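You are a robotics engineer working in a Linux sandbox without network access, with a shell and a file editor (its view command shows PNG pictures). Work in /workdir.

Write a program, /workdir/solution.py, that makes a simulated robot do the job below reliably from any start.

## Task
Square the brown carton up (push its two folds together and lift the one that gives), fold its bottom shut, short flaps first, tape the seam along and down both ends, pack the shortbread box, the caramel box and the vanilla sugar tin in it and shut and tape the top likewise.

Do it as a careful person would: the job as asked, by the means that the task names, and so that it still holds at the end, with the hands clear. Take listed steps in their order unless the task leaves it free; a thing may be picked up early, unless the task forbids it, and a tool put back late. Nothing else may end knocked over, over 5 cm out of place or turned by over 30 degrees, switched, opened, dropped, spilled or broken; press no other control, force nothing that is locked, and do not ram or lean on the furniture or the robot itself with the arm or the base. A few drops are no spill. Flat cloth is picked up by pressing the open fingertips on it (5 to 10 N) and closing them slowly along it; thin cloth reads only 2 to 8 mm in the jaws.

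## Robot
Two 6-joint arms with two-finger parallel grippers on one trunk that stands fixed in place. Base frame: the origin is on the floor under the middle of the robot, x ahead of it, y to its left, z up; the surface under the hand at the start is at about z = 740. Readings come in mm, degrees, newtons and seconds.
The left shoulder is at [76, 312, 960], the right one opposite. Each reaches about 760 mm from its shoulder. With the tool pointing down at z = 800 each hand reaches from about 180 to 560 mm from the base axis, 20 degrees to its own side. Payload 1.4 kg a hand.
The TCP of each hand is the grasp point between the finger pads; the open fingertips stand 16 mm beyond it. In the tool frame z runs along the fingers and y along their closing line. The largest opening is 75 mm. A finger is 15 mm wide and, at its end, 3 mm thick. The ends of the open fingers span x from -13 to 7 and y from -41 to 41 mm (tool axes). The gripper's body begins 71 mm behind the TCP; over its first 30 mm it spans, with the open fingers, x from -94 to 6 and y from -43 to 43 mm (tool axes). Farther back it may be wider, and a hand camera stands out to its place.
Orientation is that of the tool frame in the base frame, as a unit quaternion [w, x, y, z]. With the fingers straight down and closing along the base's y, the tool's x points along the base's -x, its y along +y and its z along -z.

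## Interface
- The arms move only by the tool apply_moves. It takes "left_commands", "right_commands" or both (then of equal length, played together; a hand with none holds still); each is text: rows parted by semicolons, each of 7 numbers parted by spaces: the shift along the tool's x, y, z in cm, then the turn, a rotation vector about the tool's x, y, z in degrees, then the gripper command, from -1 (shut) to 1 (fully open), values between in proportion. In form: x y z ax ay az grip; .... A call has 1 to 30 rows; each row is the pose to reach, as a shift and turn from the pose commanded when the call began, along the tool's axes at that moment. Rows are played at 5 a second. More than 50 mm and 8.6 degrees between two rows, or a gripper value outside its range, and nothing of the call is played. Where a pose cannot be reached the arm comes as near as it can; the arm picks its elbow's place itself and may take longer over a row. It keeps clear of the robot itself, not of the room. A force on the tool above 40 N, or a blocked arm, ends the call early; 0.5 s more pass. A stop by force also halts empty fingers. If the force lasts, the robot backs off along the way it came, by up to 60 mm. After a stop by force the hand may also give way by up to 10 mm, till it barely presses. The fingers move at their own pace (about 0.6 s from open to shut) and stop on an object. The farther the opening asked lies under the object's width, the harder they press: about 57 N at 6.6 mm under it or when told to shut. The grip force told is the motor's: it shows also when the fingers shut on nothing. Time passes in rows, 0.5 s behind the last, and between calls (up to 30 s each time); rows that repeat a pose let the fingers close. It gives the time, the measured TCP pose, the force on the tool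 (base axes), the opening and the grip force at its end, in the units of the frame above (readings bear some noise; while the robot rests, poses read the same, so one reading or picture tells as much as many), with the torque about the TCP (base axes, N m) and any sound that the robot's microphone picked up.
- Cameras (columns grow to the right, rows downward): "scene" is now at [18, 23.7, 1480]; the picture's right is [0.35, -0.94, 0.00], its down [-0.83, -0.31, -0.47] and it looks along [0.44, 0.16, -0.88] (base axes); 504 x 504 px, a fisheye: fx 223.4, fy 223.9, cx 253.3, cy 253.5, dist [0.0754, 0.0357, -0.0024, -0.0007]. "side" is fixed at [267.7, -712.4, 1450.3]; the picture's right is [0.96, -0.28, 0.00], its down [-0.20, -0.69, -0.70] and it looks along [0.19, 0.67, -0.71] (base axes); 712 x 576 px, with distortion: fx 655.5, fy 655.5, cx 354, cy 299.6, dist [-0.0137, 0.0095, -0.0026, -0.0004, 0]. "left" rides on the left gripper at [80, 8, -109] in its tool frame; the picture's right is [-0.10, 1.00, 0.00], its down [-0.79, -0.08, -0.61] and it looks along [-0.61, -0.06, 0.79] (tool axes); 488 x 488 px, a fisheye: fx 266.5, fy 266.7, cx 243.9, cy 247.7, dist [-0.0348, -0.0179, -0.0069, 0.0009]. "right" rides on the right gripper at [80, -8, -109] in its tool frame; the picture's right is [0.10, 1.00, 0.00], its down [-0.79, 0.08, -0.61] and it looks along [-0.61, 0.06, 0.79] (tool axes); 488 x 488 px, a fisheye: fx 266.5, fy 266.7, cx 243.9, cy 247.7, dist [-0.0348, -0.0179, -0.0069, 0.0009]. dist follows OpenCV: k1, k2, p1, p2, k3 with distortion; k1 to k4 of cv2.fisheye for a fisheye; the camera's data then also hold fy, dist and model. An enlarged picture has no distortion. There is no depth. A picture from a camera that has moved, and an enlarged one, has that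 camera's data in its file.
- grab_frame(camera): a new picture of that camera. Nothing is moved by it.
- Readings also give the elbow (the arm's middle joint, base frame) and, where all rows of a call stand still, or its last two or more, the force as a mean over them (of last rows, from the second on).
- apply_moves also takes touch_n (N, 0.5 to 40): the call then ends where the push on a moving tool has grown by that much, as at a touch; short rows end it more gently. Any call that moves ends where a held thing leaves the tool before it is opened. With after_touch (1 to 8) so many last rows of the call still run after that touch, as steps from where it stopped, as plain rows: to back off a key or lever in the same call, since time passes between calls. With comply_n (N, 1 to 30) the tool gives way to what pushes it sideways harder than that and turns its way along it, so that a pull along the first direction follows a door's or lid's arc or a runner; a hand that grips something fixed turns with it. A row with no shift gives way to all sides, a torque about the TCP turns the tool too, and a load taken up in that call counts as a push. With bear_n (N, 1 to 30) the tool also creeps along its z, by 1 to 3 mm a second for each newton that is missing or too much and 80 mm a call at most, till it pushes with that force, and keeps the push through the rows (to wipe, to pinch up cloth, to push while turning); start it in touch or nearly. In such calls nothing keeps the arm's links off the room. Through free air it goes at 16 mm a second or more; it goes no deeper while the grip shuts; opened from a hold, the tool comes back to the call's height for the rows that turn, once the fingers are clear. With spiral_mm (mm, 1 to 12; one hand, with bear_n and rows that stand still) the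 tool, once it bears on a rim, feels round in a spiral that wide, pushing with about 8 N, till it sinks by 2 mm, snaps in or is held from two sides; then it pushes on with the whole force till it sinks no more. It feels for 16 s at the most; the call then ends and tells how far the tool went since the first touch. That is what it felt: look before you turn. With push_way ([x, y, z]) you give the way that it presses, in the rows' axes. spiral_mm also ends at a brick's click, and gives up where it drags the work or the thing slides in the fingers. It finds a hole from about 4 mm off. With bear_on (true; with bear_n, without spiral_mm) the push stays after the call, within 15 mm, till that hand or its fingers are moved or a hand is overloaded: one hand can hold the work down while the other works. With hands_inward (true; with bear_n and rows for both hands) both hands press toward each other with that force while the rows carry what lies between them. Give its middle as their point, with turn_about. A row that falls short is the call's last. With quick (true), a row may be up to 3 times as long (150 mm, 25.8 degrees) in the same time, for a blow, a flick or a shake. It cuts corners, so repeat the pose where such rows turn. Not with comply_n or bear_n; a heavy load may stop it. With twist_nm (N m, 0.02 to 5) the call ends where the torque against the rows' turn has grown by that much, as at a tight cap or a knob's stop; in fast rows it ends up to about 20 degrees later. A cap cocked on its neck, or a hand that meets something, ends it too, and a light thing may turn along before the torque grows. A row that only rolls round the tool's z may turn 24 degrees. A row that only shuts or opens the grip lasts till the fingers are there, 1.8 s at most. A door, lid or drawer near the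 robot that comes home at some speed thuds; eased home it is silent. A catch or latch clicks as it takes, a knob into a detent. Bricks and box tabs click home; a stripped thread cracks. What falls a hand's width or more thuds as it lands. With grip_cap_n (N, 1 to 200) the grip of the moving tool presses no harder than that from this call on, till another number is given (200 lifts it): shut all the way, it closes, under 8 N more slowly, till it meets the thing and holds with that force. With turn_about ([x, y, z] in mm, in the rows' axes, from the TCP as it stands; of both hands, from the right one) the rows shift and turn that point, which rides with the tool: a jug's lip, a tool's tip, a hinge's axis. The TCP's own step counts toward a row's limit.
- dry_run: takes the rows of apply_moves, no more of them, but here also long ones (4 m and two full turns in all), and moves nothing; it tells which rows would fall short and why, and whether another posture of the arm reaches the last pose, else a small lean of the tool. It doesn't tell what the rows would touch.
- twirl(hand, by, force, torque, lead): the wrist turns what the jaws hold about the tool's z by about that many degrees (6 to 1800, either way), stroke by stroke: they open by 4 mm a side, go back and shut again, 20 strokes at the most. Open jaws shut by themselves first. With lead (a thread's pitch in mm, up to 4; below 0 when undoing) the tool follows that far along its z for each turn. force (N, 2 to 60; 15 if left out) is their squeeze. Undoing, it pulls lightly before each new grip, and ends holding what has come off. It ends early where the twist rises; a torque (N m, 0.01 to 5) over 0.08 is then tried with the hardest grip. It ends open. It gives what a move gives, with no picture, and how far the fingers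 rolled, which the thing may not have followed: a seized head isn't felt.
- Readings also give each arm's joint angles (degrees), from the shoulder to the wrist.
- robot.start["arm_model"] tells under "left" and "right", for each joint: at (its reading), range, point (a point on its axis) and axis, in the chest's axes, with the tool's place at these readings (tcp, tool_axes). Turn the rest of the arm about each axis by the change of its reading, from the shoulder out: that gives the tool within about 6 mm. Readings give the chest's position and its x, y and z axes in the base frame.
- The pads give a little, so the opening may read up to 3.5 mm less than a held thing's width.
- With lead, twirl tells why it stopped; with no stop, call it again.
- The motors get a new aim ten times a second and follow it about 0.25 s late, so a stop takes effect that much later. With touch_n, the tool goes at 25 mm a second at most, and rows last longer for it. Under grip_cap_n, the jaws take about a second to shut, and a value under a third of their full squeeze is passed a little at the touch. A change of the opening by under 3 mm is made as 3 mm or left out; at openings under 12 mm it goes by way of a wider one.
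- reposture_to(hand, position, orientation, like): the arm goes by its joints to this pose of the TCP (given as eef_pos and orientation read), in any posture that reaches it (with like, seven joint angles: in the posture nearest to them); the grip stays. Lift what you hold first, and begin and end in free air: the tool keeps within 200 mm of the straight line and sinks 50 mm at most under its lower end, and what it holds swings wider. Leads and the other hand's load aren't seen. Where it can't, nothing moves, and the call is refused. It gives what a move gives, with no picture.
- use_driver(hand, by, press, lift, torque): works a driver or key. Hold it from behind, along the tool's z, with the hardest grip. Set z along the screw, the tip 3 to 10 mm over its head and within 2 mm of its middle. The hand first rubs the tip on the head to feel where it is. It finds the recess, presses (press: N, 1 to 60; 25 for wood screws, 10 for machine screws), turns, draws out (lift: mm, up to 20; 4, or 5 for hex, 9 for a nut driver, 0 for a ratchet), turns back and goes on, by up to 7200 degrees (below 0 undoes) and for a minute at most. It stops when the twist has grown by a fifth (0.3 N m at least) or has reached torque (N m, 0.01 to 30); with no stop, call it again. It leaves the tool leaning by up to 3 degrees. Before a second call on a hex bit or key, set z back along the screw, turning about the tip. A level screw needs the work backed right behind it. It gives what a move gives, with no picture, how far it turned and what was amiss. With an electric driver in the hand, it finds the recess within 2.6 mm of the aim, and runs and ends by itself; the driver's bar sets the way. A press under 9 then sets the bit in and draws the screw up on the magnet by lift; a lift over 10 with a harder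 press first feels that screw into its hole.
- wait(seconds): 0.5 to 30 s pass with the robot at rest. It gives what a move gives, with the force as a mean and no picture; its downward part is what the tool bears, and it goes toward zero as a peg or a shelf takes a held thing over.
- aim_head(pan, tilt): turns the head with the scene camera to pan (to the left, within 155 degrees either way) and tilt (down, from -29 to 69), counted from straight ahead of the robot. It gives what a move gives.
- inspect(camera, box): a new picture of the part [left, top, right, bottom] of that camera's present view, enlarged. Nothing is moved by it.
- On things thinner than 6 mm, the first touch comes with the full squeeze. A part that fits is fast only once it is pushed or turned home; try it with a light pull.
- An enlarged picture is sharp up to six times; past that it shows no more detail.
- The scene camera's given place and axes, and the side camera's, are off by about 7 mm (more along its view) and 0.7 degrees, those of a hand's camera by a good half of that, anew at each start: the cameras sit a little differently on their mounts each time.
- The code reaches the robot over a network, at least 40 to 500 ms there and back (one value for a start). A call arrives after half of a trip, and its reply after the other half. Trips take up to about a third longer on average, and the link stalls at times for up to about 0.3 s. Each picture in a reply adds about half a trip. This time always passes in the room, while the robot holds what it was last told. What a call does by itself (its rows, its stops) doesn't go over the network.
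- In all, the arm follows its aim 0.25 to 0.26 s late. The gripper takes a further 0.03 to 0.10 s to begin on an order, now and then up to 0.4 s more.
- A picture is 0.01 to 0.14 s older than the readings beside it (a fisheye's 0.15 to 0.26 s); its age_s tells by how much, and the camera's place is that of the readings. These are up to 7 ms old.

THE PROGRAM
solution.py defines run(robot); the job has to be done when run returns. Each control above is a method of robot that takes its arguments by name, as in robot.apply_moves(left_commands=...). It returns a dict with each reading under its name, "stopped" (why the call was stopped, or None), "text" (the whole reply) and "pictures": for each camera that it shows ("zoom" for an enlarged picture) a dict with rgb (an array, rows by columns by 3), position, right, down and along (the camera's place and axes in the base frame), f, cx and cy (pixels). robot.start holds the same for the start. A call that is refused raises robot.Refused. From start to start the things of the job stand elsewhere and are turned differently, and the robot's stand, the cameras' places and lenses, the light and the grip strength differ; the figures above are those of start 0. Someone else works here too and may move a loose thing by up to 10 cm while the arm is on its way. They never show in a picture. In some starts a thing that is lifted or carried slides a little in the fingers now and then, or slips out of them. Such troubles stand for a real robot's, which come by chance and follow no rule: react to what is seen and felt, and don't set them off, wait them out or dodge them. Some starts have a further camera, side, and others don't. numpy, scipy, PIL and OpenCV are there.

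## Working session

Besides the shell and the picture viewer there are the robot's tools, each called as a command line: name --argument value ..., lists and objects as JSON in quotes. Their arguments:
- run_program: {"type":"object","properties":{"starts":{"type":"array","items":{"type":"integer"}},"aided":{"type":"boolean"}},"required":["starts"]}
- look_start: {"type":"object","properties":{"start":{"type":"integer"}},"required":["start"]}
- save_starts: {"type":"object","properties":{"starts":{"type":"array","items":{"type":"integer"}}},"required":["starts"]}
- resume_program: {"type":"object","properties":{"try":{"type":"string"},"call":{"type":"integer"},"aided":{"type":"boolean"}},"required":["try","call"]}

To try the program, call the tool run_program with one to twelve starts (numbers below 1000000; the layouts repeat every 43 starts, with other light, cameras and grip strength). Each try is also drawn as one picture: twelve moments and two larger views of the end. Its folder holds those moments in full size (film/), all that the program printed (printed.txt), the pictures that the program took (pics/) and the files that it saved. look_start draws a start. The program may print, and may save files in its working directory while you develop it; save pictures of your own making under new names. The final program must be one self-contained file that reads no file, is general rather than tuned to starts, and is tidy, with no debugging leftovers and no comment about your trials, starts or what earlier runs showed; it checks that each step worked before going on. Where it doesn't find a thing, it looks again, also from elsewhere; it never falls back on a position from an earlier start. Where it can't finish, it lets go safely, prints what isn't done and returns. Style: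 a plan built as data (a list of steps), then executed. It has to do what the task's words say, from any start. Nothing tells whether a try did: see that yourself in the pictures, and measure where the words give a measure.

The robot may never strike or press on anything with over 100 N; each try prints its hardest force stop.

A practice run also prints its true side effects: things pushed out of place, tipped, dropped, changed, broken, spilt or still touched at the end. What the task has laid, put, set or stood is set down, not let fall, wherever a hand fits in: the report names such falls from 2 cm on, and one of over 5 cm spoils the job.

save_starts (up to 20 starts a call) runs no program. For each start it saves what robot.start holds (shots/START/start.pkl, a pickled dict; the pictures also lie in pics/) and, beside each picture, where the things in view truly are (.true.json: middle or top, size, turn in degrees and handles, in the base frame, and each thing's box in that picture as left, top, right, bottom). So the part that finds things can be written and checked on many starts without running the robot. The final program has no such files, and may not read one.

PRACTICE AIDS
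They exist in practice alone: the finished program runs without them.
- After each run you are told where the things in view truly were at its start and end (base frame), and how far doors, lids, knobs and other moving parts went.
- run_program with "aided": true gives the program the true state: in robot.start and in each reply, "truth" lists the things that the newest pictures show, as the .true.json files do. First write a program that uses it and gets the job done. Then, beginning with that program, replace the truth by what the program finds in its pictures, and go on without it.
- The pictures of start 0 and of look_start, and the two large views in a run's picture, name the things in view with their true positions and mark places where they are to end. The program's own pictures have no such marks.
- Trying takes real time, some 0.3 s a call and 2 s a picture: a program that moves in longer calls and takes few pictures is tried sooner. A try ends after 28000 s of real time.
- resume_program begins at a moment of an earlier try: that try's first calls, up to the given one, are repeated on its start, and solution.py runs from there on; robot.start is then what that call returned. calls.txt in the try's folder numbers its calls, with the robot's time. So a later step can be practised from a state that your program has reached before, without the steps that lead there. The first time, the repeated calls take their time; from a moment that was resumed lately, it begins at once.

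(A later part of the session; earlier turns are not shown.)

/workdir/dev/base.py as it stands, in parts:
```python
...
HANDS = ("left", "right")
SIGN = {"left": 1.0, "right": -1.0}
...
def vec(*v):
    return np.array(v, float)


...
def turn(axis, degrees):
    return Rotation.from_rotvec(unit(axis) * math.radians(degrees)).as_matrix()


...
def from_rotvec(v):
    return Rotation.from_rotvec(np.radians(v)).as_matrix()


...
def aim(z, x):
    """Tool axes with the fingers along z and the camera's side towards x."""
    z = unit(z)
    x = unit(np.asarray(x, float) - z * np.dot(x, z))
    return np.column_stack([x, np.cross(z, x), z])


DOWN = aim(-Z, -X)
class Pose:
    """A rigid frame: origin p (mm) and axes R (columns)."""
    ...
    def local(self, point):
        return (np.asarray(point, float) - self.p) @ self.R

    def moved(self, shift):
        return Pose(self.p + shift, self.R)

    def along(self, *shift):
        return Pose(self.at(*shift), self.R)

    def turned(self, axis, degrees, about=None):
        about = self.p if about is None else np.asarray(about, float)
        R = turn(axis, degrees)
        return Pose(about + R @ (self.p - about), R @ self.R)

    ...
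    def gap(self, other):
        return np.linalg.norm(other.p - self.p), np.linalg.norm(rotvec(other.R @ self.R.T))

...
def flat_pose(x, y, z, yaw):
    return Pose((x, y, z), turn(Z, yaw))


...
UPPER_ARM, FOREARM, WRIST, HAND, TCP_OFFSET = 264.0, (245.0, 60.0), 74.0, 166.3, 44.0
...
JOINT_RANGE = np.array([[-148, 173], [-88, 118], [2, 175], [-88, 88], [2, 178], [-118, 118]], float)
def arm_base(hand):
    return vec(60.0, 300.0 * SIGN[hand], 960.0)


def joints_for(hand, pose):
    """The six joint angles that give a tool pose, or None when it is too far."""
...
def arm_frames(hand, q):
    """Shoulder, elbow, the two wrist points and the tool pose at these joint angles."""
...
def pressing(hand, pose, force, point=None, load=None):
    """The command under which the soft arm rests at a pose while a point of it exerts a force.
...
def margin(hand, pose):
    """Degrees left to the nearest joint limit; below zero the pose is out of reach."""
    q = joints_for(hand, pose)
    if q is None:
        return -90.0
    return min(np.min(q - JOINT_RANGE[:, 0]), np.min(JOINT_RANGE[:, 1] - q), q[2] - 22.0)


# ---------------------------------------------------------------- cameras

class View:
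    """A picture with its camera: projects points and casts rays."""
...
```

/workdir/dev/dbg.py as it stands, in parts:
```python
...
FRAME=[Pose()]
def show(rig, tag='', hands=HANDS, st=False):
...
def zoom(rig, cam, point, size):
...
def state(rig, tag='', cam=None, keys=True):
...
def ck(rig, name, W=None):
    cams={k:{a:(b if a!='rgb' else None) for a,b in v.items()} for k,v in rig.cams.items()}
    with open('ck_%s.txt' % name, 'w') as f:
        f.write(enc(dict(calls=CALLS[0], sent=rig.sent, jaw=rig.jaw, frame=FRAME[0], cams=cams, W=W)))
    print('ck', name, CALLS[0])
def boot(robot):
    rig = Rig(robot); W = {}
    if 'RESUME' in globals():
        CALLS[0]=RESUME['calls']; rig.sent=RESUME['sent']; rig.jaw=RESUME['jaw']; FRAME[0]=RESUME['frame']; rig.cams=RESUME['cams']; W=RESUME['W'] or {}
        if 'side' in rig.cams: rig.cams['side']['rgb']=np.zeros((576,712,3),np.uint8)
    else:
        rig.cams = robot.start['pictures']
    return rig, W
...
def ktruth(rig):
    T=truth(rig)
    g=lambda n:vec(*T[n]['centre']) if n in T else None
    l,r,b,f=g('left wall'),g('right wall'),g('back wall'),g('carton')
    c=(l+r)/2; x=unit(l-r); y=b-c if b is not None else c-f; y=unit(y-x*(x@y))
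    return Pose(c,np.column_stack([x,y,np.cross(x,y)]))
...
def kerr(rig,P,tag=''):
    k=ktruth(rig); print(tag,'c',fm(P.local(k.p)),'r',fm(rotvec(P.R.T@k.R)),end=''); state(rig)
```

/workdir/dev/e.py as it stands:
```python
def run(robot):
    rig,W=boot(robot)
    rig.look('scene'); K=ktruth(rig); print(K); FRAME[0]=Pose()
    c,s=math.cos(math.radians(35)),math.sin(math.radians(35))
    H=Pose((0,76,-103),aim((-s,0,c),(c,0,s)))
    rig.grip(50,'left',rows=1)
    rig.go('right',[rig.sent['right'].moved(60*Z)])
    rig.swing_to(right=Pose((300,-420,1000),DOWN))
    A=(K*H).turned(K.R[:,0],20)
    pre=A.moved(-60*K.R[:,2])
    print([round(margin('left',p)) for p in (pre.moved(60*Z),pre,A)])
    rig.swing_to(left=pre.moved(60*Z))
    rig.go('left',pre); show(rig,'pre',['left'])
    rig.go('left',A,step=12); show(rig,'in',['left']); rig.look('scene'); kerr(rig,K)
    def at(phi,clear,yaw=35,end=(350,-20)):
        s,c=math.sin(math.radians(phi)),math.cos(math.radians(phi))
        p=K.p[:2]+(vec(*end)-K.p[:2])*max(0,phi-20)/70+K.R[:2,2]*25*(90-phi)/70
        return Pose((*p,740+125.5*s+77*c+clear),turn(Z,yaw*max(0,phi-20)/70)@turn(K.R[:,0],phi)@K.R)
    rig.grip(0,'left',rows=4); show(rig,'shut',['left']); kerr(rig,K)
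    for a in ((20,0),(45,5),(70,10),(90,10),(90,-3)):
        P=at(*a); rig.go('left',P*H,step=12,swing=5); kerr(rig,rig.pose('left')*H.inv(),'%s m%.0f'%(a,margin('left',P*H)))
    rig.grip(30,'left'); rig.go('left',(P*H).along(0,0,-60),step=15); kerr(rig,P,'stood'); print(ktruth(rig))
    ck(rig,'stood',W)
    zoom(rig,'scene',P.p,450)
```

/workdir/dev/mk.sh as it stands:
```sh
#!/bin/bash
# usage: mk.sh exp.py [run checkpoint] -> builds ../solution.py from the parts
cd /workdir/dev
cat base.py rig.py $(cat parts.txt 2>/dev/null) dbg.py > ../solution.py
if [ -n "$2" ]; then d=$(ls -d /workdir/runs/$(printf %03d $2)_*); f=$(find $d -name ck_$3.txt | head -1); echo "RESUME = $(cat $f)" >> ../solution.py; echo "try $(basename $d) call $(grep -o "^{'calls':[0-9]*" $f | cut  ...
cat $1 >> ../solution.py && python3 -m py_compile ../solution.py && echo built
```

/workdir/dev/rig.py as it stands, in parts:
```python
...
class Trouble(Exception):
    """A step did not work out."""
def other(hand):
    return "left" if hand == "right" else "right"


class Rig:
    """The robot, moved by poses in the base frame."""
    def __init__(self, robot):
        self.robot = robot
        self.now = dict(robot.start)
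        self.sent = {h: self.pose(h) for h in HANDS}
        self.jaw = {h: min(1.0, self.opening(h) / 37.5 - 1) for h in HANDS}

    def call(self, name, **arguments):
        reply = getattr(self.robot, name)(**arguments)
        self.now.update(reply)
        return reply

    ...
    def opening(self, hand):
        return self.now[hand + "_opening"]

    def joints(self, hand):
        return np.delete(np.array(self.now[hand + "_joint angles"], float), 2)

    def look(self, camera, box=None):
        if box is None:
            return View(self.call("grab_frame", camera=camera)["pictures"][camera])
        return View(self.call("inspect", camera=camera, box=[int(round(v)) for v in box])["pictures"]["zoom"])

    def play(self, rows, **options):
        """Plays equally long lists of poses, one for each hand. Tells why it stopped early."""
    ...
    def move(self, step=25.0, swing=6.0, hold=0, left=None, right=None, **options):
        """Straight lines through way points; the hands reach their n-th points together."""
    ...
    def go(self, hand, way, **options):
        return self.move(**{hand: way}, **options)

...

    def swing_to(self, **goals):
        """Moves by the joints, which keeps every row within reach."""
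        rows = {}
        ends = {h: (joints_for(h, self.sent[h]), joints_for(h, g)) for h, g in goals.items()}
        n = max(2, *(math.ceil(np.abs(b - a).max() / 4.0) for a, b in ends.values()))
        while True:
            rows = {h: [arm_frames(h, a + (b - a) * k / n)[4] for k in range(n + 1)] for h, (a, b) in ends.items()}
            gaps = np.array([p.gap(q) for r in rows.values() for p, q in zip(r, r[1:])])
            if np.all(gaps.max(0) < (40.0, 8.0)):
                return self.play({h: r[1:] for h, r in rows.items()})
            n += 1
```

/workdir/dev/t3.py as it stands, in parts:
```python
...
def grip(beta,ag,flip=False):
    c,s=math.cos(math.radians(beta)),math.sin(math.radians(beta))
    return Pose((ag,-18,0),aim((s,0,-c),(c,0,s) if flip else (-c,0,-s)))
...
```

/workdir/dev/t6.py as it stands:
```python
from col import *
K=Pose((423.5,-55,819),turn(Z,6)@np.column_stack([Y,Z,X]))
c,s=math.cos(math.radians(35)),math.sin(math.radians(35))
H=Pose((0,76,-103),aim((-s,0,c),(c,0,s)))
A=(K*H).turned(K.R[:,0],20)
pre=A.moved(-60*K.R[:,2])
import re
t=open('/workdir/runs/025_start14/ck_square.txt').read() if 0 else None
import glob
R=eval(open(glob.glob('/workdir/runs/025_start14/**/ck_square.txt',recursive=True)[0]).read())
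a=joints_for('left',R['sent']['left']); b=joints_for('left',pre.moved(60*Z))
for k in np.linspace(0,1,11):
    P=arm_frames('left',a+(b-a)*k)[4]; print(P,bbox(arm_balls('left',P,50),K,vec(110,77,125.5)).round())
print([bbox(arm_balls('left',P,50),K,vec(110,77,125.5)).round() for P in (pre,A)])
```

```bash
cd /workdir/dev; python3 - <<'E'
s=open('base.py').read()
new='''

# ---------------------------------------------------------------- room taken by the arms

TABLE = 740.0


def hand_balls(opening):
    """Balls (x, y, z, radius) in the tool frame that cover the gripper and its camera."""
    finger = np.array([(0, 2, 11, 6), (-2, 4, 0, 8), (-8, 7, -14, 13), (-20, 10, -32, 18), (-5, 12, -50, 14),
                       (-40, 12, -48, 18), (-75, 12, -62, 20)]) + vec(0, opening / 2, 0, 0)
    half = np.vstack([finger, [(x, 25, -88, 20) for x in (-12, -44, -76)]])
    return np.vstack([half, half * vec(1, -1, 1, 1),
                      [(-44, 0, -120, 38), (-44, 0, -166, 40), (15, 0, -125, 16), (45, 0, -128, 16), (80, 0, -120, 27)]])


def arm_balls(hand, q, balls):
    """Centres and radii of the balls that cover the whole arm, for many postures at once."""
    q = np.radians(np.atleast_2d(q))
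    s = SIGN[hand]

    def about(axis, angles):
        return Rotation.from_rotvec(angles[:, None] * axis).as_matrix()

    R = about(Z, -s * q[:, 0])
    shoulder = arm_base(hand) + R @ vec(20, 0, 0)
    R = R @ about(Y, q[:, 1])
    elbow = shoulder + R @ vec(0, 0, UPPER_ARM)
    R = R @ about(Y, q[:, 2] - math.pi / 2)
    wrist = elbow + R @ vec(FOREARM[0], 0, FOREARM[1])
    R = R @ about(Y, q[:, 3])
    swivel = wrist + R @ vec(WRIST, 0, 0)
    R = R @ about(Z, s * (q[:, 4] - math.pi / 2)) @ about(X, -s * q[:, 5])
    on_tool = vec(HAND, 0, -TCP_OFFSET) + balls[:, :3] @ aim(X, -Z).T
    links = [np.linspace(a, b, n, axis=1) for a, b, n in ((shoulder, elbow, 4), (elbow, wrist, 6), (wrist, swivel, 2))]
    centres = np.concatenate([swivel[:, None] + np.einsum("nij,kj->nki", R, on_tool), *links], axis=1)
    return centres, np.r_[balls[:, 3], np.full(12, 44.0)]


def box_distance(points, frame, half):
    q = np.abs(frame.local(points)) - half
    return np.linalg.norm(np.maximum(q, 0), axis=-1) + np.minimum(q.max(-1), 0)


def clearance(arm, boxes=(), other_arm=None):
    """The least distance from an arm to the table, the trunk, the boxes and the other arm."""
    centres, radii = arm
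    near = np.minimum(centres[..., 2] - TABLE, np.linalg.norm(centres[..., :2], axis=-1) - 45.0)
    for frame, half in boxes:
        near = np.minimum(near, box_distance(centres, frame, half))
    if other_arm is not None:
        for centre, radius in zip(other_arm[0][0], other_arm[1]):
            near = np.minimum(near, np.linalg.norm(centres - centre, axis=-1) - radius)
    return (near - radii).min(-1)
'''
s=s.replace('''

# ---------------------------------------------------------------- cameras''',new+'''

# ---------------------------------------------------------------- cameras''')
open('base.py','w').write(s)
s=open('rig.py').read()
s=s.replace('''        self.jaw = {h: min(1.0, self.opening(h) / 37.5 - 1) for h in HANDS}
''','''        self.jaw = {h: min(1.0, self.opening(h) / 37.5 - 1) for h in HANDS}
        self.carried = {h: np.zeros((0, 4)) for h in HANDS}
        self.boxes = {}
        self.dice = np.random.default_rng(0)
''')
i=s.index('    def swing_to')
s=s[:i]+'''    def arm(self, hand, q=None):
        balls = np.vstack([hand_balls(self.opening(hand)), self.carried[hand]])
        return arm_balls(hand, self.joints(hand) if q is None else q, balls)

    def room(self, hand, q):
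        return clearance(self.arm(hand, q), self.boxes.values(), self.arm(other(hand)))

    def route(self, hand, start, goal, wanted=30.0):
        """Postures from start to goal that keep clear of what is known to stand around."""
        t = np.linspace(0, 1, 25)[:, None]
        ends = np.minimum(self.room(hand, np.array([start, goal])) - 3.0, wanted)
        weights = vec(3, 3, 2.5, 2, 1.5, 1)
        humps = np.hstack([np.sin(math.pi * t), np.sin(2 * math.pi * t) / 2, np.sin(3 * math.pi * t) / 3])
        need = np.minimum(wanted, np.minimum(ends[0] + 200 * t[:, 0], ends[1] + 200 * (1 - t[:, 0])))

        def ways(bends):
            return np.clip(start + (goal - start) * t + humps @ bends, *(JOINT_RANGE + (2, -2)).T)

        best, spread = np.zeros((3, 6)), 0.0
        for attempt in range(14):
            bends = best + spread * self.dice.normal(size=(60 if spread else 1, 3, 6))
            bends[0] = best
            q = ways(bends)
            lack = np.maximum(need - self.room(hand, q.reshape(-1, 6)).reshape(len(q), -1), 0)
            cost = 10 * lack.sum(1) + np.linalg.norm(np.diff(q, axis=1) * weights, axis=-1).sum(1)
            k = np.argmin(cost)
            best, spread = bends[k], 16.0 * 0.88 ** attempt
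            if lack[k].max() < 1.0 and attempt in (0, 5, 9):
                break
        if lack[k].max() > 15.0:
            raise Trouble("no free way for the %s arm" % hand)
        return q[k]

    def travel(self, hand, goal, **options):
        """Takes a hand through free air to a pose."""
        if margin(hand, goal) < 0:
            raise Trouble("out of the %s arm's reach" % hand)
        way = self.route(hand, joints_for(hand, self.sent[hand]), joints_for(hand, goal))
        fine = np.column_stack([np.interp(np.linspace(0, 24, 241), np.arange(25), column) for column in way.T])
        poses = [arm_frames(hand, q)[4] for q in fine]
        rows, last = [], self.sent[hand]
        for pose, following in zip(poses, poses[1:]):
            if np.any(np.array(last.gap(following)) > (36.0, 7.5)):
                rows.append(pose)
                last = pose
        if self.play({hand: rows + [goal]}, **options):
            raise Trouble("the %s arm was stopped on its way" % hand)
'''
open('rig.py','w').write(s)
s=open('e.py').read()
s=s.replace("rig.swing_to(right=Pose((300,-420,1000),DOWN))","rig.boxes['carton']=(K,vec(112,79,127)); rig.travel('right',Pose((300,-420,1000),DOWN))")
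s=s.replace("rig.swing_to(left=pre.moved(60*Z))\n    rig.go('left',pre);","rig.travel('left',pre);")
open('e.py','w').write(s)
E
cat >> t6.py <<'E'
import time
exec(open('rig.py').read())
r=Rig.__new__(Rig); r.now={'left_opening':50,'right_opening':0,'right_joint angles':np.insert(joints_for('right',Pose((300,-420,1000),DOWN)),2,0)}
r.carried={h:np.zeros((0,4)) for h in HANDS}; r.boxes={'c':(K,vec(112,79,127))}; r.dice=np.random.default_rng(0)
from base import *
t=time.time(); w=r.route('left',a,joints_for('left',pre)); print(time.time()-t, r.room('left',w).round())
E
python3 t6.py | tail -2; ./mk.sh e.py 25 square
```

```text
0.3411984443664551 [127. 123. 120. 122. 129. 136. 139. 133. 119. 103.  86.  72.  63.  61.
  66.  65.  64.  63.  61.  55.  46.  39.  33.  22.  13.]
try 025_start14 call 32
built
```

resume_program --try "025_start14" --call 32 --aided true

```text
start 14: the program ran to its end; ended at 94 s after 17 calls; force stops 0; side effects: none; picture: runs/030_start14/film.png
truly, at the start (base frame, mm): brown carton middle [395.0, -8.0, 742.0], turned -102.0 degrees; shortbread box middle [574.0, 362.0, 769.0], turned 119.0 degrees; brown carton inside top [352.0, 1.0, 818.0], turned -102.0 degrees; caramel box middle [483.0, 309.0, 766.0], turned 123.0 degrees; vanilla sugar tin middle [387.0, 264.0, 768.0], turned 127.0 degrees; brown carton back bottom flap middle [277.0, -137.0, 751.0], turned to 0.0 degrees (shut 90.0, open 0.0); brown carton front bottom flap middle [308.0, 10.0, 742.0], turned to 0.0 degrees (shut 90.0, open 0.0); brown carton left bottom flap middle [320.0, 44.0, 748.0], turned to 0.0 degrees (shut 90.0, open 0.0); brown carton back wall middle [364.0, -155.0, 751.0], turned to 178.0 degrees (shut 90.0, open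 0.0); brown carton left wall middle [403.0, 26.0, 748.0], turned to 2.0 degrees (shut 90.0, open 0.0); brown carton back top flap middle [451.0, -173.0, 751.0], turned to 0.0 degrees (shut 90.0, open 0.0); sweets board middle [483.0, 309.0, 744.0], turned 123.0 degrees; brown carton front top flap middle [482.0, -27.0, 742.0], turned to 0.0 degrees (shut 90.0, open 0.0); brown carton left top flap middle [486.0, 8.0, 748.0], turned to 0.0 degrees (shut 90.0, open 0.0); red tape gun middle [395.0, -393.0, 778.0], turned 1.0 degrees; tape board middle [407.0, -396.0, 744.0], turned -94.0 degrees
truly, at the end (base frame, mm): brown carton middle [289.0, -68.0, 866.0], turned -46.0 degrees; shortbread box middle [574.0, 362.0, 769.0], turned 119.0 degrees; brown carton inside top [345.0, -15.0, 911.0], turned -46.0 degrees; caramel box middle [483.0, 309.0, 766.0], turned 123.0 degrees; vanilla sugar tin middle [387.0, 264.0, 768.0], turned 127.0 degrees; brown carton back bottom flap middle [408.0, 32.0, 955.0], turned to -2.3 degrees (shut 90.0, open 0.0); brown carton left bottom flap middle [271.0, 62.0, 951.0], turned to 0.0 degrees (shut 90.0, open 0.0); brown carton back wall middle [407.0, 31.0, 866.0], turned to 94.0 degrees (shut 90.0, open 0.0); brown carton front bottom flap middle [290.0, -68.0, 955.0], turned to 0.7 degrees (shut 90.0, open 0.0); brown carton right bottom flap middle [426.0, -99.0, 951.0], turned to -0.0 degrees (shut 90.0, open 0.0); brown carton left wall middle [271.0, 62.0, 866.0], turned to 86.0 degrees (shut 90.0, open 0.0); brown carton right wall middle [426.0, -99.0, 866.0], turned to 86.0 degrees (shut 90.0, open 0.0); brown carton back top flap middle [407.0, 31.0, 778.0], turned to 0.0 degrees (shut 90.0, open 0.0); brown carton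 left top flap middle [271.0, 62.0, 782.0], turned to 0.0 degrees (shut 90.0, open 0.0); red tape gun middle [395.0, -393.0, 778.0], turned 1.0 degrees; brown carton front top flap middle [290.0, -67.0, 778.0], turned to 1.5 degrees (shut 90.0, open 0.0)
truly, parts that move: brown carton back bottom flap turns from 90 (shut) to 0 (open) degrees: 0 at the start, -17.1 to 0 on the way, -2.3 at the end; brown carton front bottom flap turns from 90 (shut) to 0 (open) degrees: 0 at the start, 0 to 0.7 on the way, 0.7 at the end; brown carton left bottom flap turns from 90 (shut) to 0 (open) degrees: 0 at the start, 0 to 0 on the way, 0 at the end; brown carton back wall turns from 90 (shut) to 0 (open) degrees: 178 at the start, 89.6 to 178 on the way, 94 at the end; brown carton left wall turns from 90 (shut) to 0 (open) degrees: 2 at the start, 2 to 90.4 on the way, 86 at the end; brown carton back top flap turns from 90 (shut) to 0 (open) degrees: 0 at the start, 0 to 0 on the way, 0 at the end; brown carton front top flap turns from 90 (shut) to 0 (open) degrees: 0 at the start, 0 to 3.1 on the way, 1.5 at the end; brown carton left top flap turns from 90 (shut) to 0 (open) degrees: 0 at the start, 0 to 0 on the way, 0 at the end
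[423.5 -55.0 819.0 | x -0.11 0.99 0.00 | z 0.99 0.11 0.01]
[38, 38, 36]
pre     L(276 -84 893) d(1 -3 3) F(-0 -2 1) o50.0
in      L(332 -71 890) d(-2 3 0) F(-1 1 -0) o50.0
 c (0 0 0) r (0 0 0) <> lw=90 
shut    L(338 -80 916) d(4 -5 25) F(0 -0 4) dr(-1 -4 0) o2.7
 c (-4 2 0) r (0 1 -1) <> bb=-17 lw=86 
(20, 0) m46 c (-2 -6 5) r (-5 1 -1) <> bb=-6 ft=3 lw=88 
(45, 5) m62 c (1 -6 6) r (-3 2 -2) <> bb=-6 ft=2 lw=88 
(70, 10) m48 c (2 -3 5) r (-4 2 -2) <> bb=-6 ft=2 lw=88 
(90, 10) m49 c (3 -2 0) r (-2 2 -2) <> bb=-5 ft=2 lw=88 
(90, -3) m52 c (4 -4 -4) r (1 2 -3) <> bb=-2 ft=2 lw=86 
stood c (2 -0 -4) r (0 0 -2) <> bb=-2 ft=2 lw=86 
[348.5 -18.5 866.0 | x -0.69 0.72 0.00 | z 0.00 0.00 -1.00]
ck stood 47
```

```bash
cd /workdir/dev; cat > t7.py <<'E'
from base import *
S=flat_pose(348.5,-18.5,916.5,133.8)  # x to the left end
def poke(S,n,half,a,r,lean,roll,off=0):
    n=S.R@vec(*n,0); t=np.cross(Z,n)
    c,s=math.cos(math.radians(a)),math.sin(math.radians(a))
    Q=S.p+n*(half-r*s)+Z*r*c+t*off+(n*c+Z*s)*2
    R=turn(t,lean)@aim(-Z,n)@turn(Z,roll)
    return Pose(Q-R@vec(0,0,16),R)
if __name__=='__main__':
  for h,n in(('left',(1,0)),('right',(-1,0))):
    for roll in(0,45,90,-45,-90,180):
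        print(h,roll,[round(margin(h,poke(S,n,110,a,58,l,roll))) for a,l in((-20,55),(0,55),(45,50),(90,45),(110,35),(135,20))])
E
python3 t7.py
```

```text
left 0 [30, 34, 42, 44, 52, 51]
left 45 [28, 31, 39, 41, 49, 53]
left 90 [21, 24, 32, 34, 38, 38]
left -45 [27, 30, 39, 41, 49, 53]
left -90 [20, 23, 31, 33, 34, 34]
left 180 [-59, -59, -60, -60, -60, -59]
right 0 [-90, -90, -26, -6, 5, 15]
right 45 [-90, -90, -90, -12, 0, 12]
right 90 [-90, -90, -90, -18, -4, 9]
right -45 [-90, -59, -55, -48, -40, -33]
right -90 [-41, -34, -20, -27, -34, -41]
right 180 [-90, -90, -24, -6, 4, 15]
```

```bash
cd /workdir/dev; cat >> dbg.py <<'E'
def poke(S,n,half,a,r,R,off=0):
    n=S.R@vec(*n,0); t=np.cross(Z,n)
    c,s=math.cos(math.radians(a)),math.sin(math.radians(a))
    Q=S.p+n*(half-r*s)+Z*r*c+t*off+(n*c+Z*s)*3
    return Pose(Q-R@vec(0,0,16),R)
def struth(rig):
    K=ktruth(rig); x=K.R[:,0]*np.sign(K.R[1,0])
    return flat_pose(*K.p[:2],K.p[2]+50.5,math.degrees(math.atan2(x[1],x[0])))
E
cat > e.py <<'E'
def run(robot):
    rig,W=boot(robot)
    rig.look('scene'); K=ktruth(rig); FRAME[0]=Pose()
    c,s=math.cos(math.radians(35)),math.sin(math.radians(35))
    H=Pose((0,76,-103),aim((-s,0,c),(c,0,s)))
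    rig.grip(50,'left',rows=1)
    rig.go('right',[rig.sent['right'].moved(60*Z)])
    rig.boxes['carton']=(K,vec(112,79,127)); rig.travel('right',Pose((300,-320,1000),DOWN))
    A=(K*H).turned(K.R[:,0],15)
    rig.travel('left',A.moved(-60*K.R[:,2]))
    rig.go('left',A,step=12)
    def at(phi,clear,yaw=-6,end=(350,-20)):
        s,c=math.sin(math.radians(phi)),math.cos(math.radians(phi))
        p=K.p[:2]+(vec(*end)-K.p[:2])*max(0,phi-20)/70+K.R[:2,2]*25*(90-phi)/70
        return Pose((*p,740+125.5*s+77*c+clear),turn(Z,yaw*max(0,phi-20)/70)@turn(K.R[:,0],phi)@K.R)
    rig.grip(0,'left',rows=4)
    rig.go('left',[at(*a)*H for a in ((20,0),(45,5),(70,10),(90,10),(90,-3))],step=12,swing=5); P=at(90,0)
    rig.grip(30,'left'); rig.go('left',(P*H).along(0,0,-60),step=15); rig.look('scene'); kerr(rig,P,'stood')
    S=struth(rig); rig.boxes['carton']=(ktruth(rig),vec(112,79,127)); print(S)
    rig.grip(0,'left','right',rows=1)
    ck(rig,'stood',dict(S=S))
    def sf(h,a,l,r=58,f=0):
        n=S.R[:,0]*SIGN[h]; R=turn(np.cross(Z,n),l)@aim(-Z,n)
        P=poke(S,(SIGN[h],0),108,a,r,R)
        return pressing(h,P,-f*(n*math.cos(math.radians(a))+Z*math.sin(math.radians(a))))
    for h in HANDS: rig.travel(h,sf(h,-25,55))
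    for a,l,f in ((0,55,0),(20,55,2),(45,50,3),(70,45,3),(90,45,3),(110,35,3),(130,22,3)):
        rig.move(left=sf('left',a,l,f=f),right=sf('right',a,l,f=f),step=8); show(rig,str(a),st=True)
    zoom(rig,'scene',S.p,400)
    for way in ((110,35),(90,45)),((60,45),(30,50),(-10,55)):
        rig.move(**{h:[sf(h,*w) for w in way] for h in HANDS},step=10); show(rig,'back',st=True)
    rig.call('wait',seconds=10); rig.look('scene'); state(rig,'10s')
    ck(rig,'shorts',dict(S=S))
E
./mk.sh e.py 25 square
```

```text
try 025_start14 call 32
built
```

resume_program --try "025_start14" --call 32 --aided true

```text
start 14: the program ran to its end; ended at 126 s after 27 calls; force stops 0; side effects: none; picture: runs/031_start14/film.png
truly, at the start (base frame, mm): brown carton middle [395.0, -8.0, 742.0], turned -102.0 degrees; shortbread box middle [574.0, 362.0, 769.0], turned 119.0 degrees; brown carton inside top [352.0, 1.0, 818.0], turned -102.0 degrees; caramel box middle [483.0, 309.0, 766.0], turned 123.0 degrees; vanilla sugar tin middle [387.0, 264.0, 768.0], turned 127.0 degrees; brown carton back bottom flap middle [277.0, -137.0, 751.0], turned to 0.0 degrees (shut 90.0, open 0.0); brown carton front bottom flap middle [308.0, 10.0, 742.0], turned to 0.0 degrees (shut 90.0, open 0.0); brown carton left bottom flap middle [320.0, 44.0, 748.0], turned to 0.0 degrees (shut 90.0, open 0.0); brown carton back wall middle [364.0, -155.0, 751.0], turned to 178.0 degrees (shut 90.0, open 0.0); brown carton left wall middle [403.0, 26.0, 748.0], turned to 2.0 degrees (shut 90.0, open 0.0); brown carton back top flap middle [451.0, -173.0, 751.0], turned to 0.0 degrees (shut 90.0, open 0.0); sweets board middle [483.0, 309.0, 744.0], turned 123.0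 degrees; brown carton front top flap middle [482.0, -27.0, 742.0], turned to 0.0 degrees (shut 90.0, open 0.0); brown carton left top flap middle [486.0, 8.0, 748.0], turned to 0.0 degrees (shut 90.0, open 0.0); red tape gun middle [395.0, -393.0, 778.0], turned 1.0 degrees; tape board middle [407.0, -396.0, 744.0], turned -94.0 degrees
truly, at the end (base frame, mm): brown carton middle [271.0, 42.0, 866.0], turned -83.0 degrees; shortbread box middle [574.0, 362.0, 769.0], turned 119.0 degrees; brown carton inside top [347.0, 51.0, 911.0], turned -83.0 degrees; caramel box middle [483.0, 309.0, 766.0], turned 123.0 degrees; vanilla sugar tin middle [387.0, 264.0, 768.0], turned 127.0 degrees; brown carton left bottom flap middle [336.0, 125.0, 935.0], turned to 55.6 degrees (shut 90.0, open 0.0); brown carton right bottom flap middle [360.0, -60.0, 951.0], turned to 7.9 degrees (shut 90.0, open 0.0); brown carton front bottom flap middle [270.0, 42.0, 955.0], turned to -1.5 degrees (shut 90.0, open 0.0); brown carton back bottom flap middle [425.0, 49.0, 955.0], turned to -1.3 degrees (shut 90.0, open 0.0); brown carton left wall middle [335.0, 157.0, 866.0], turned to 86.0 degrees (shut 90.0, open 0.0); brown carton right wall middle [360.0, -66.0, 866.0], turned to 86.0 degrees (shut 90.0, open 0.0); brown carton back wall middle [424.0, 49.0, 866.0], turned to 94.0 degrees (shut 90.0, open 0.0); brown carton left top flap middle [335.0, 155.0, 782.0], turned to 2.8 degrees (shut 90.0, open 0.0); brown carton right top flap middle [360.0, -66.0, 782.0], turned to -0.0 degrees (shut 90.0, open 0.0); brown carton front top flap middle [270.0, 42.0, 778.0], turned to -1.3 degrees (shut 90.0, open 0.0); brown carton back top flap middle [423.0, 49.0, 778.0], turned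 to 1.4 degrees (shut 90.0, open 0.0)
truly, parts that move: brown carton back bottom flap turns from 90 (shut) to 0 (open) degrees: 0 at the start, -12.3 to 0 on the way, -1.3 at the end; brown carton front bottom flap turns from 90 (shut) to 0 (open) degrees: 0 at the start, -1.7 to 0.5 on the way, -1.5 at the end; brown carton left bottom flap turns from 90 (shut) to 0 (open) degrees: 0 at the start, 0 to 93.2 on the way, 55.6 at the end; brown carton back wall turns from 90 (shut) to 0 (open) degrees: 178 at the start, 89.6 to 178 on the way, 94 at the end; brown carton left wall turns from 90 (shut) to 0 (open) degrees: 2 at the start, 2 to 90.4 on the way, 86 at the end; brown carton back top flap turns from 90 (shut) to 0 (open) degrees: 0 at the start, 0 to 2.3 on the way, 1.4 at the end; brown carton front top flap turns from 90 (shut) to 0 (open) degrees: 0 at the start, -1.5 to 1.5 on the way, -1.3 at the end; brown carton left top flap turns from 90 (shut) to 0 (open) degrees: 0 at the start, 0 to 2.8 on the way, 2.8 at the end
stood c (2 -4 -1) r (0 0 -3) <> c(268 -21 866) y-87 t90 bb=-1 ft=2 lw=89 
[345.5 -18.5 916.5 | x -0.06 1.00 0.00 | z 0.00 0.00 1.00]
ck stood 44
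0       L(337 94 972) d(-2 2 -3) F(0 0 -1) R(352 -132 973) d(-0 -2 -1) F(-0 -1 0) <> c(268 -20 866) y-87 t90 bb=-1 ft=1 lw=88 
20      L(341 76 973) d(2 8 1) F(0 3 1) R(351 -117 969) d(2 -12 -3) F(-1 -5 1) dr(-2 1 -1) <> c(268 -19 866) y-86 t90 bb=-1 lb=15 rb=14 ft=1 lw=88 
45      L(338 60 953) d(-0 11 -2) F(-2 5 -0) dr(2 1 2) R(350 -104 953) d(4 -19 -2) F(1 -6 2) dr(-4 -0 -3) <> c(270 -7 866) y-84 t90 bb=-1 lb=48 rb=15 ft=1 lw=87 
70      L(340 53 932) d(2 13 2) F(-0 4 3) dr(2 -0 2) R(347 -99 926) d(3 -23 -4) F(-0 -6 0) dr(-5 0 -3) <> c(271 2 866) y-83 t90 bb=-1 fb=-2 lb=77 rb=8 lw=87 
90      L(344 45 917) d(8 5 10) F(-0 3 4) dr(0 -2 1) R(350 -90 920) d(6 -14 11) F(0 -7 11) dr(-2 -1 -2) <> c(273 11 866) y-83 t90 bb=-1 fb=-2 lb=91 rb=8 bt=2 lw=87 
110     L(340 38 897) d(5 -8 9) F(0 0 1) dr(-3 -2 -0) R(348 -74 918) d(5 6 28) F(-2 -4 12) dr(5 -2 -0) <> c(270 27 866) y-82 t90 bb=-1 fb=-2 lb=85 rb=11 bt=1 lw=87 
130     L(341 46 881) d(6 -13 8) F(0 -1 2) dr(-4 -2 -1) R(349 -74 916) d(5 19 42) F(-2 -3 18) dr(8 -2 0) <> c(272 27 866) y-82 t90 bb=-1 fb=-2 lb=93 rb=22 bt=2 ft=-2 lw=87 
back    L(342 31 919) d(-1 -0 -1) F(2 -0 0) R(347 -69 919) d(-1 -0 -1) F(0 -1 1) <> c(271 42 866) y-83 t90 bb=-1 fb=-2 lb=56 rb=8 bt=1 ft=-1 lt=3 lw=86 
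back    L(340 103 973) d(1 0 -0) F(0 0 -2) R(350 -139 972) d(-3 -0 -1) F(-3 1 -1) <> c(271 42 866) y-83 t90 bb=-1 fb=-2 lb=56 rb=8 bt=1 ft=-1 lt=3 lw=86 
 <10s> c(271 42 866) y-83 t90 bb=-1 fb=-2 lb=56 rb=8 bt=1 ft=-1 lt=3 lw=86 
ck shorts 59
```

```bash
cd /workdir/dev; cat >> dbg.py <<'E'
def cam(h,S,n,half,a,f,lean=0,side=0,off=0,r=55,s=20):
    """back edge or tip on the flap at angle a"""
    n=S.R@vec(*n,0); t=np.cross(Z,n)
    R=turn(n,side)@turn(t,lean)@aim(-Z,n)
    c,sn=math.cos(math.radians(a)),math.sin(math.radians(a))
    early=a<52
    rr=75 if early else r
    Q=S.p+n*(half-rr*sn)+Z*rr*c+t*off+(n*c+Z*sn)*2
    pt=vec(-7-s*0.79,0,16-s*0.62) if early else vec(np.interp(a,[75,105],[-7,7]),0,16)
    return pressing(h,Pose(Q-R@pt,R),-f*Z,Q)
E
cat > e.py <<'E'
def run(robot):
    rig,W=boot(robot); S=W['S']; rig.boxes['carton']=(S.moved(-50*Z),vec(112,79,127))
    rig.look('scene')
    for h in HANDS:
        n=(SIGN[h],0)
        P=cam(h,S,n,108,0,0); print(margin(h,P.moved(20*Z)))
        rig.travel(h,P.moved(20*Z))
        for a,f in ((3,2),(20,5),(45,6),(70,6),(90,5.5),(110,6),(125,7),(135,8)):
            rig.go(h,cam(h,S,n,108,a,f),step=6); show(rig,str(a),[h],st=True)
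        rig.go(h,[cam(h,S,n,108,a,0) for a in (120,90,70)]+[P.moved(20*Z)],step=10); state(rig,'back')
        rig.travel(h,Pose((300,SIGN[h]*300,1000),DOWN)); rig.look('scene')
    ck(rig,'shorts',dict(S=S))
    zoom(rig,'scene',S.p,400)
E
./mk.sh e.py 31 stood
```

```text
try 031_start14 call 44
built
```

resume_program --try "031_start14" --call 44 --aided true

```text
start 14: the program ran to its end; ended at 141 s after 27 calls; force stops 0; side effects: none; picture: runs/032_start14/film.png
truly, at the start (base frame, mm): brown carton middle [395.0, -8.0, 742.0], turned -102.0 degrees; shortbread box middle [574.0, 362.0, 769.0], turned 119.0 degrees; brown carton inside top [352.0, 1.0, 818.0], turned -102.0 degrees; caramel box middle [483.0, 309.0, 766.0], turned 123.0 degrees; vanilla sugar tin middle [387.0, 264.0, 768.0], turned 127.0 degrees; brown carton back bottom flap middle [277.0, -137.0, 751.0], turned to 0.0 degrees (shut 90.0, open 0.0); brown carton front bottom flap middle [308.0, 10.0, 742.0], turned to 0.0 degrees (shut 90.0, open 0.0); brown carton left bottom flap middle [320.0, 44.0, 748.0], turned to 0.0 degrees (shut 90.0, open 0.0); brown carton back wall middle [364.0, -155.0, 751.0], turned to 178.0 degrees (shut 90.0, open 0.0); brown carton left wall middle [403.0, 26.0, 748.0], turned to 2.0 degrees (shut 90.0, open 0.0); brown carton back top flap middle [451.0, -173.0, 751.0], turned to 0.0 degrees (shut 90.0, open 0.0); sweets board middle [483.0, 309.0, 744.0], turned 123.0 degrees; brown carton front top flap middle [482.0, -27.0, 742.0], turned to 0.0 degrees (shut 90.0, open 0.0); brown carton left top flap middle [486.0, 8.0, 748.0], turned to 0.0 degrees (shut 90.0, open 0.0); red tape gun middle [395.0,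 -393.0, 778.0], turned 1.0 degrees; tape board middle [407.0, -396.0, 744.0], turned -94.0 degrees
truly, at the end (base frame, mm): brown carton middle [273.0, -51.0, 866.0], turned -85.0 degrees; shortbread box middle [574.0, 362.0, 769.0], turned 119.0 degrees; brown carton inside top [349.0, -45.0, 911.0], turned -85.0 degrees; caramel box middle [483.0, 309.0, 766.0], turned 123.0 degrees; vanilla sugar tin middle [387.0, 264.0, 768.0], turned 127.0 degrees; brown carton right bottom flap middle [359.0, -160.0, 951.0], turned to -1.0 degrees (shut 90.0, open 0.0); brown carton right wall middle [359.0, -159.0, 866.0], turned to 88.1 degrees (shut 90.0, open 0.0); brown carton front bottom flap middle [273.0, -51.0, 955.0], turned to 0.4 degrees (shut 90.0, open 0.0); brown carton right top flap middle [359.0, -159.0, 782.0], turned to 0.0 degrees (shut 90.0, open 0.0); brown carton left bottom flap middle [342.0, 39.0, 942.0], turned to 41.4 degrees (shut 90.0, open 0.0); red tape gun middle [395.0, -393.0, 778.0], turned 1.0 degrees; brown carton left wall middle [341.0, 64.0, 866.0], turned to 88.1 degrees (shut 90.0, open 0.0); brown carton back bottom flap middle [427.0, -43.0, 955.0], turned to -1.3 degrees (shut 90.0, open 0.0); tape board middle [407.0, -396.0, 744.0], turned -94.0 degrees; sweets board middle [483.0, 309.0, 744.0], turned 123.0 degrees; brown carton back wall middle [426.0, -44.0, 866.0], turned to 91.9 degrees (shut 90.0, open 0.0)
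truly, parts that move: brown carton back bottom flap turns from 90 (shut) to 0 (open) degrees: 0 at the start, -12.3 to 0 on the way, -1.3 at the end; brown carton front bottom flap turns from 90 (shut) to 0 (open) degrees: 0 at the start, 0 to 0.5 on the way, 0.4 at the end; brown carton left bottom flap turns from 90 (shut) to 0 (open) degrees: 0 at the start, 0 to 85.5 on the way, 41.4 at the end; brown carton back wall turns from 90 (shut) to 0 (open) degrees: 178 at the start, 89.6 to 178 on the way, 91.9 at the end; brown carton left wall turns from 90 (shut) to 0 (open) degrees: 2 at the start, 2 to 90.4 on the way, 88.1 at the end; brown carton back top flap turns from 90 (shut) to 0 (open) degrees: 0 at the start, 0 to 2 on the way, 1.3 at the end; brown carton front top flap turns from 90 (shut) to 0 (open) degrees: 0 at the start, -0.2 to 1.5 on the way, -0.1 at the end; brown carton left top flap turns from 90 (shut) to 0 (open) degrees: 0 at the start, 0 to 0 on the way, 0 at the end
0.530177476246422
3       L(337 111 978) d(-0 1 3) F(1 0 0) <> c(268 -21 866) y-87 t90 bb=-1 ft=2 lw=89 
20      L(336 97 975) d(-1 8 11) F(-1 2 4) <> c(268 -21 866) y-87 t90 bb=-1 lb=9 ft=2 lw=88 
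45      L(338 68 958) d(-1 7 13) F(-1 2 4) <> c(268 -21 866) y-87 t90 bb=-1 lb=36 ft=1 lw=88 
70      L(338 53 935) d(-1 9 12) F(-2 0 4) <> c(269 -49 866) y-86 t90 bb=-1 lb=41 ft=1 lw=88 
90      L(339 43 923) d(-1 10 18) F(-0 4 4) <> c(271 -69 866) y-85 t90 bb=-1 lb=42 ft=1 lw=88 
110     L(340 38 915) d(-0 10 30) F(2 2 14) <> c(272 -78 866) y-85 t90 bb=-1 lb=45 lw=88 
125     L(340 39 914) d(1 5 44) F(0 2 19) dr(-1 -3 1) <> c(272 -78 866) y-85 t90 bb=-1 lb=43 lw=88 
135     L(342 40 913) d(3 1 53) F(-1 1 23) dr(-2 -4 0) <> c(272 -78 866) y-85 t90 bb=-1 lb=42 lw=88 
 <back> c(275 -99 866) y-85 t90 bb=-1 lb=22 lw=88 
1.725294194715275
3       R(352 -148 975) d(-0 -1 -0) F(0 0 0) <> c(275 -99 866) y-85 t90 bb=-1 lb=22 bt=2 lw=88 
20      R(348 -128 965) d(-1 -3 0) F(-2 -1 -0) <> c(275 -99 866) y-85 t90 bb=-1 lb=22 bt=2 lw=88 
45      R(344 -101 947) d(-2 -3 1) F(-2 -1 -0) <> c(275 -99 866) y-85 t90 bb=-1 lb=22 bt=2 lw=88 
70      R(346 -83 929) d(0 -2 5) F(2 2 3) <> c(275 -98 867) y-85 t90 bb=-1 lb=23 bt=2 lw=88 
90      R(347 -71 921) d(1 -1 15) F(-3 -2 5) <> c(275 -83 878) y-85 t90 bb=-1 lb=36 bt=2 lw=88 
110     R(347 -62 901) d(2 2 16) F(-1 -1 4) <> c(274 -62 890) y-85 t90 bb=-1 lb=61 bt=2 lw=88 
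125     R(345 -83 890) d(2 -11 19) F(1 -2 8) dr(-2 -1 -1) <> c(274 -66 887) y-86 t90 bb=-1 lb=75 rb=-2 bt=2 lw=88 
135     R(345 -81 871) d(2 -4 10) F(-2 -3 2) <> c(273 -53 877) y-86 t90 bb=-1 lb=86 bt=1 lw=88 
 <back> c(273 -51 866) y-85 t90 bb=-1 lb=41 bt=1 lw=88 
ck shorts 69
```

```bash
cd /workdir/dev; cat >> dbg.py <<'E'
def arc(h,S,n,half,a,r,R,f=0,off=0,out=0):
    n=S.R@vec(*n,0); t=np.cross(Z,n)
    c,s=math.cos(math.radians(a)),math.sin(math.radians(a)); nn=n*c+Z*s
    Q=S.p+n*(half-r*s)+Z*r*c+t*off+nn*(2+out)
    l=-nn@R; pt=vec(np.clip(l[0]*20,-7,7),np.clip(l[1]*10,-3,3),16)
    return pressing(h,Pose(Q-R@pt,R),-f*nn,Q)
E
cat > e.py <<'E'
def run(robot):
    rig,W=boot(robot); S=W['S']; rig.boxes['carton']=(S.moved(-50*Z),vec(112,79,127))
    rig.look('scene')
    def RS(h,l=35):
        n=S.R[:,0]*SIGN[h]; return turn(Y,-10)@turn(np.cross(Z,n),l)@aim(-Z,n)
    def sf(h,a,f=0,r=55,out=0,l=35): return arc(h,S,(SIGN[h],0),110,a,r,RS(h,l),f,out=out)
    def stop(h,f=0,out=0): return sf(h,0,f,-12,out)
    for h in HANDS: print(margin(h,sf(h,0,out=25))); rig.travel(h,sf(h,0,out=25))
    for h in HANDS:
        o=other(h)
        rig.move(**{h:[sf(h,0,out=25),sf(h,0,out=3)],o:[stop(o,out=25),stop(o,out=1)]},step=12)
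        for a,f in ((20,2.5),(45,5),(70,5),(90,5)):
            rig.move(**{h:sf(h,a,f),o:stop(o,f*math.cos(math.radians(a))*0.7)},step=7); show(rig,str(a),st=True)
        rig.move(**{h:[sf(h,60),sf(h,35),sf(h,0,out=25)],o:[stop(o,out=25),sf(o,0,out=25)]},step=12); state(rig,'back')
    S=struth(rig); print(S)
    rig.move(**{h:[sf(h,0,r=70),sf(h,35,r=50)] for h in HANDS},step=12)
    for a,f,l in ((65,2.5,35),(90,5,35),(110,5.5,30),(125,5.5,25),(135,6,25),(140,7,25)):
        rig.move(**{h:sf(h,a,f,50,l=l) for h in HANDS},step=7); show(rig,str(a),st=True)
    rig.move(**{h:[sf(h,110,0,50,l=30),sf(h,80,0,50),sf(h,0,0,70,out=25)] for h in HANDS},step=12); state(rig,'back')
    ck(rig,'shorts',dict(S=S))
    zoom(rig,'scene',S.p,400)
E
./mk.sh e.py 31 stood
```

```text
try 031_start14 call 44
built
```

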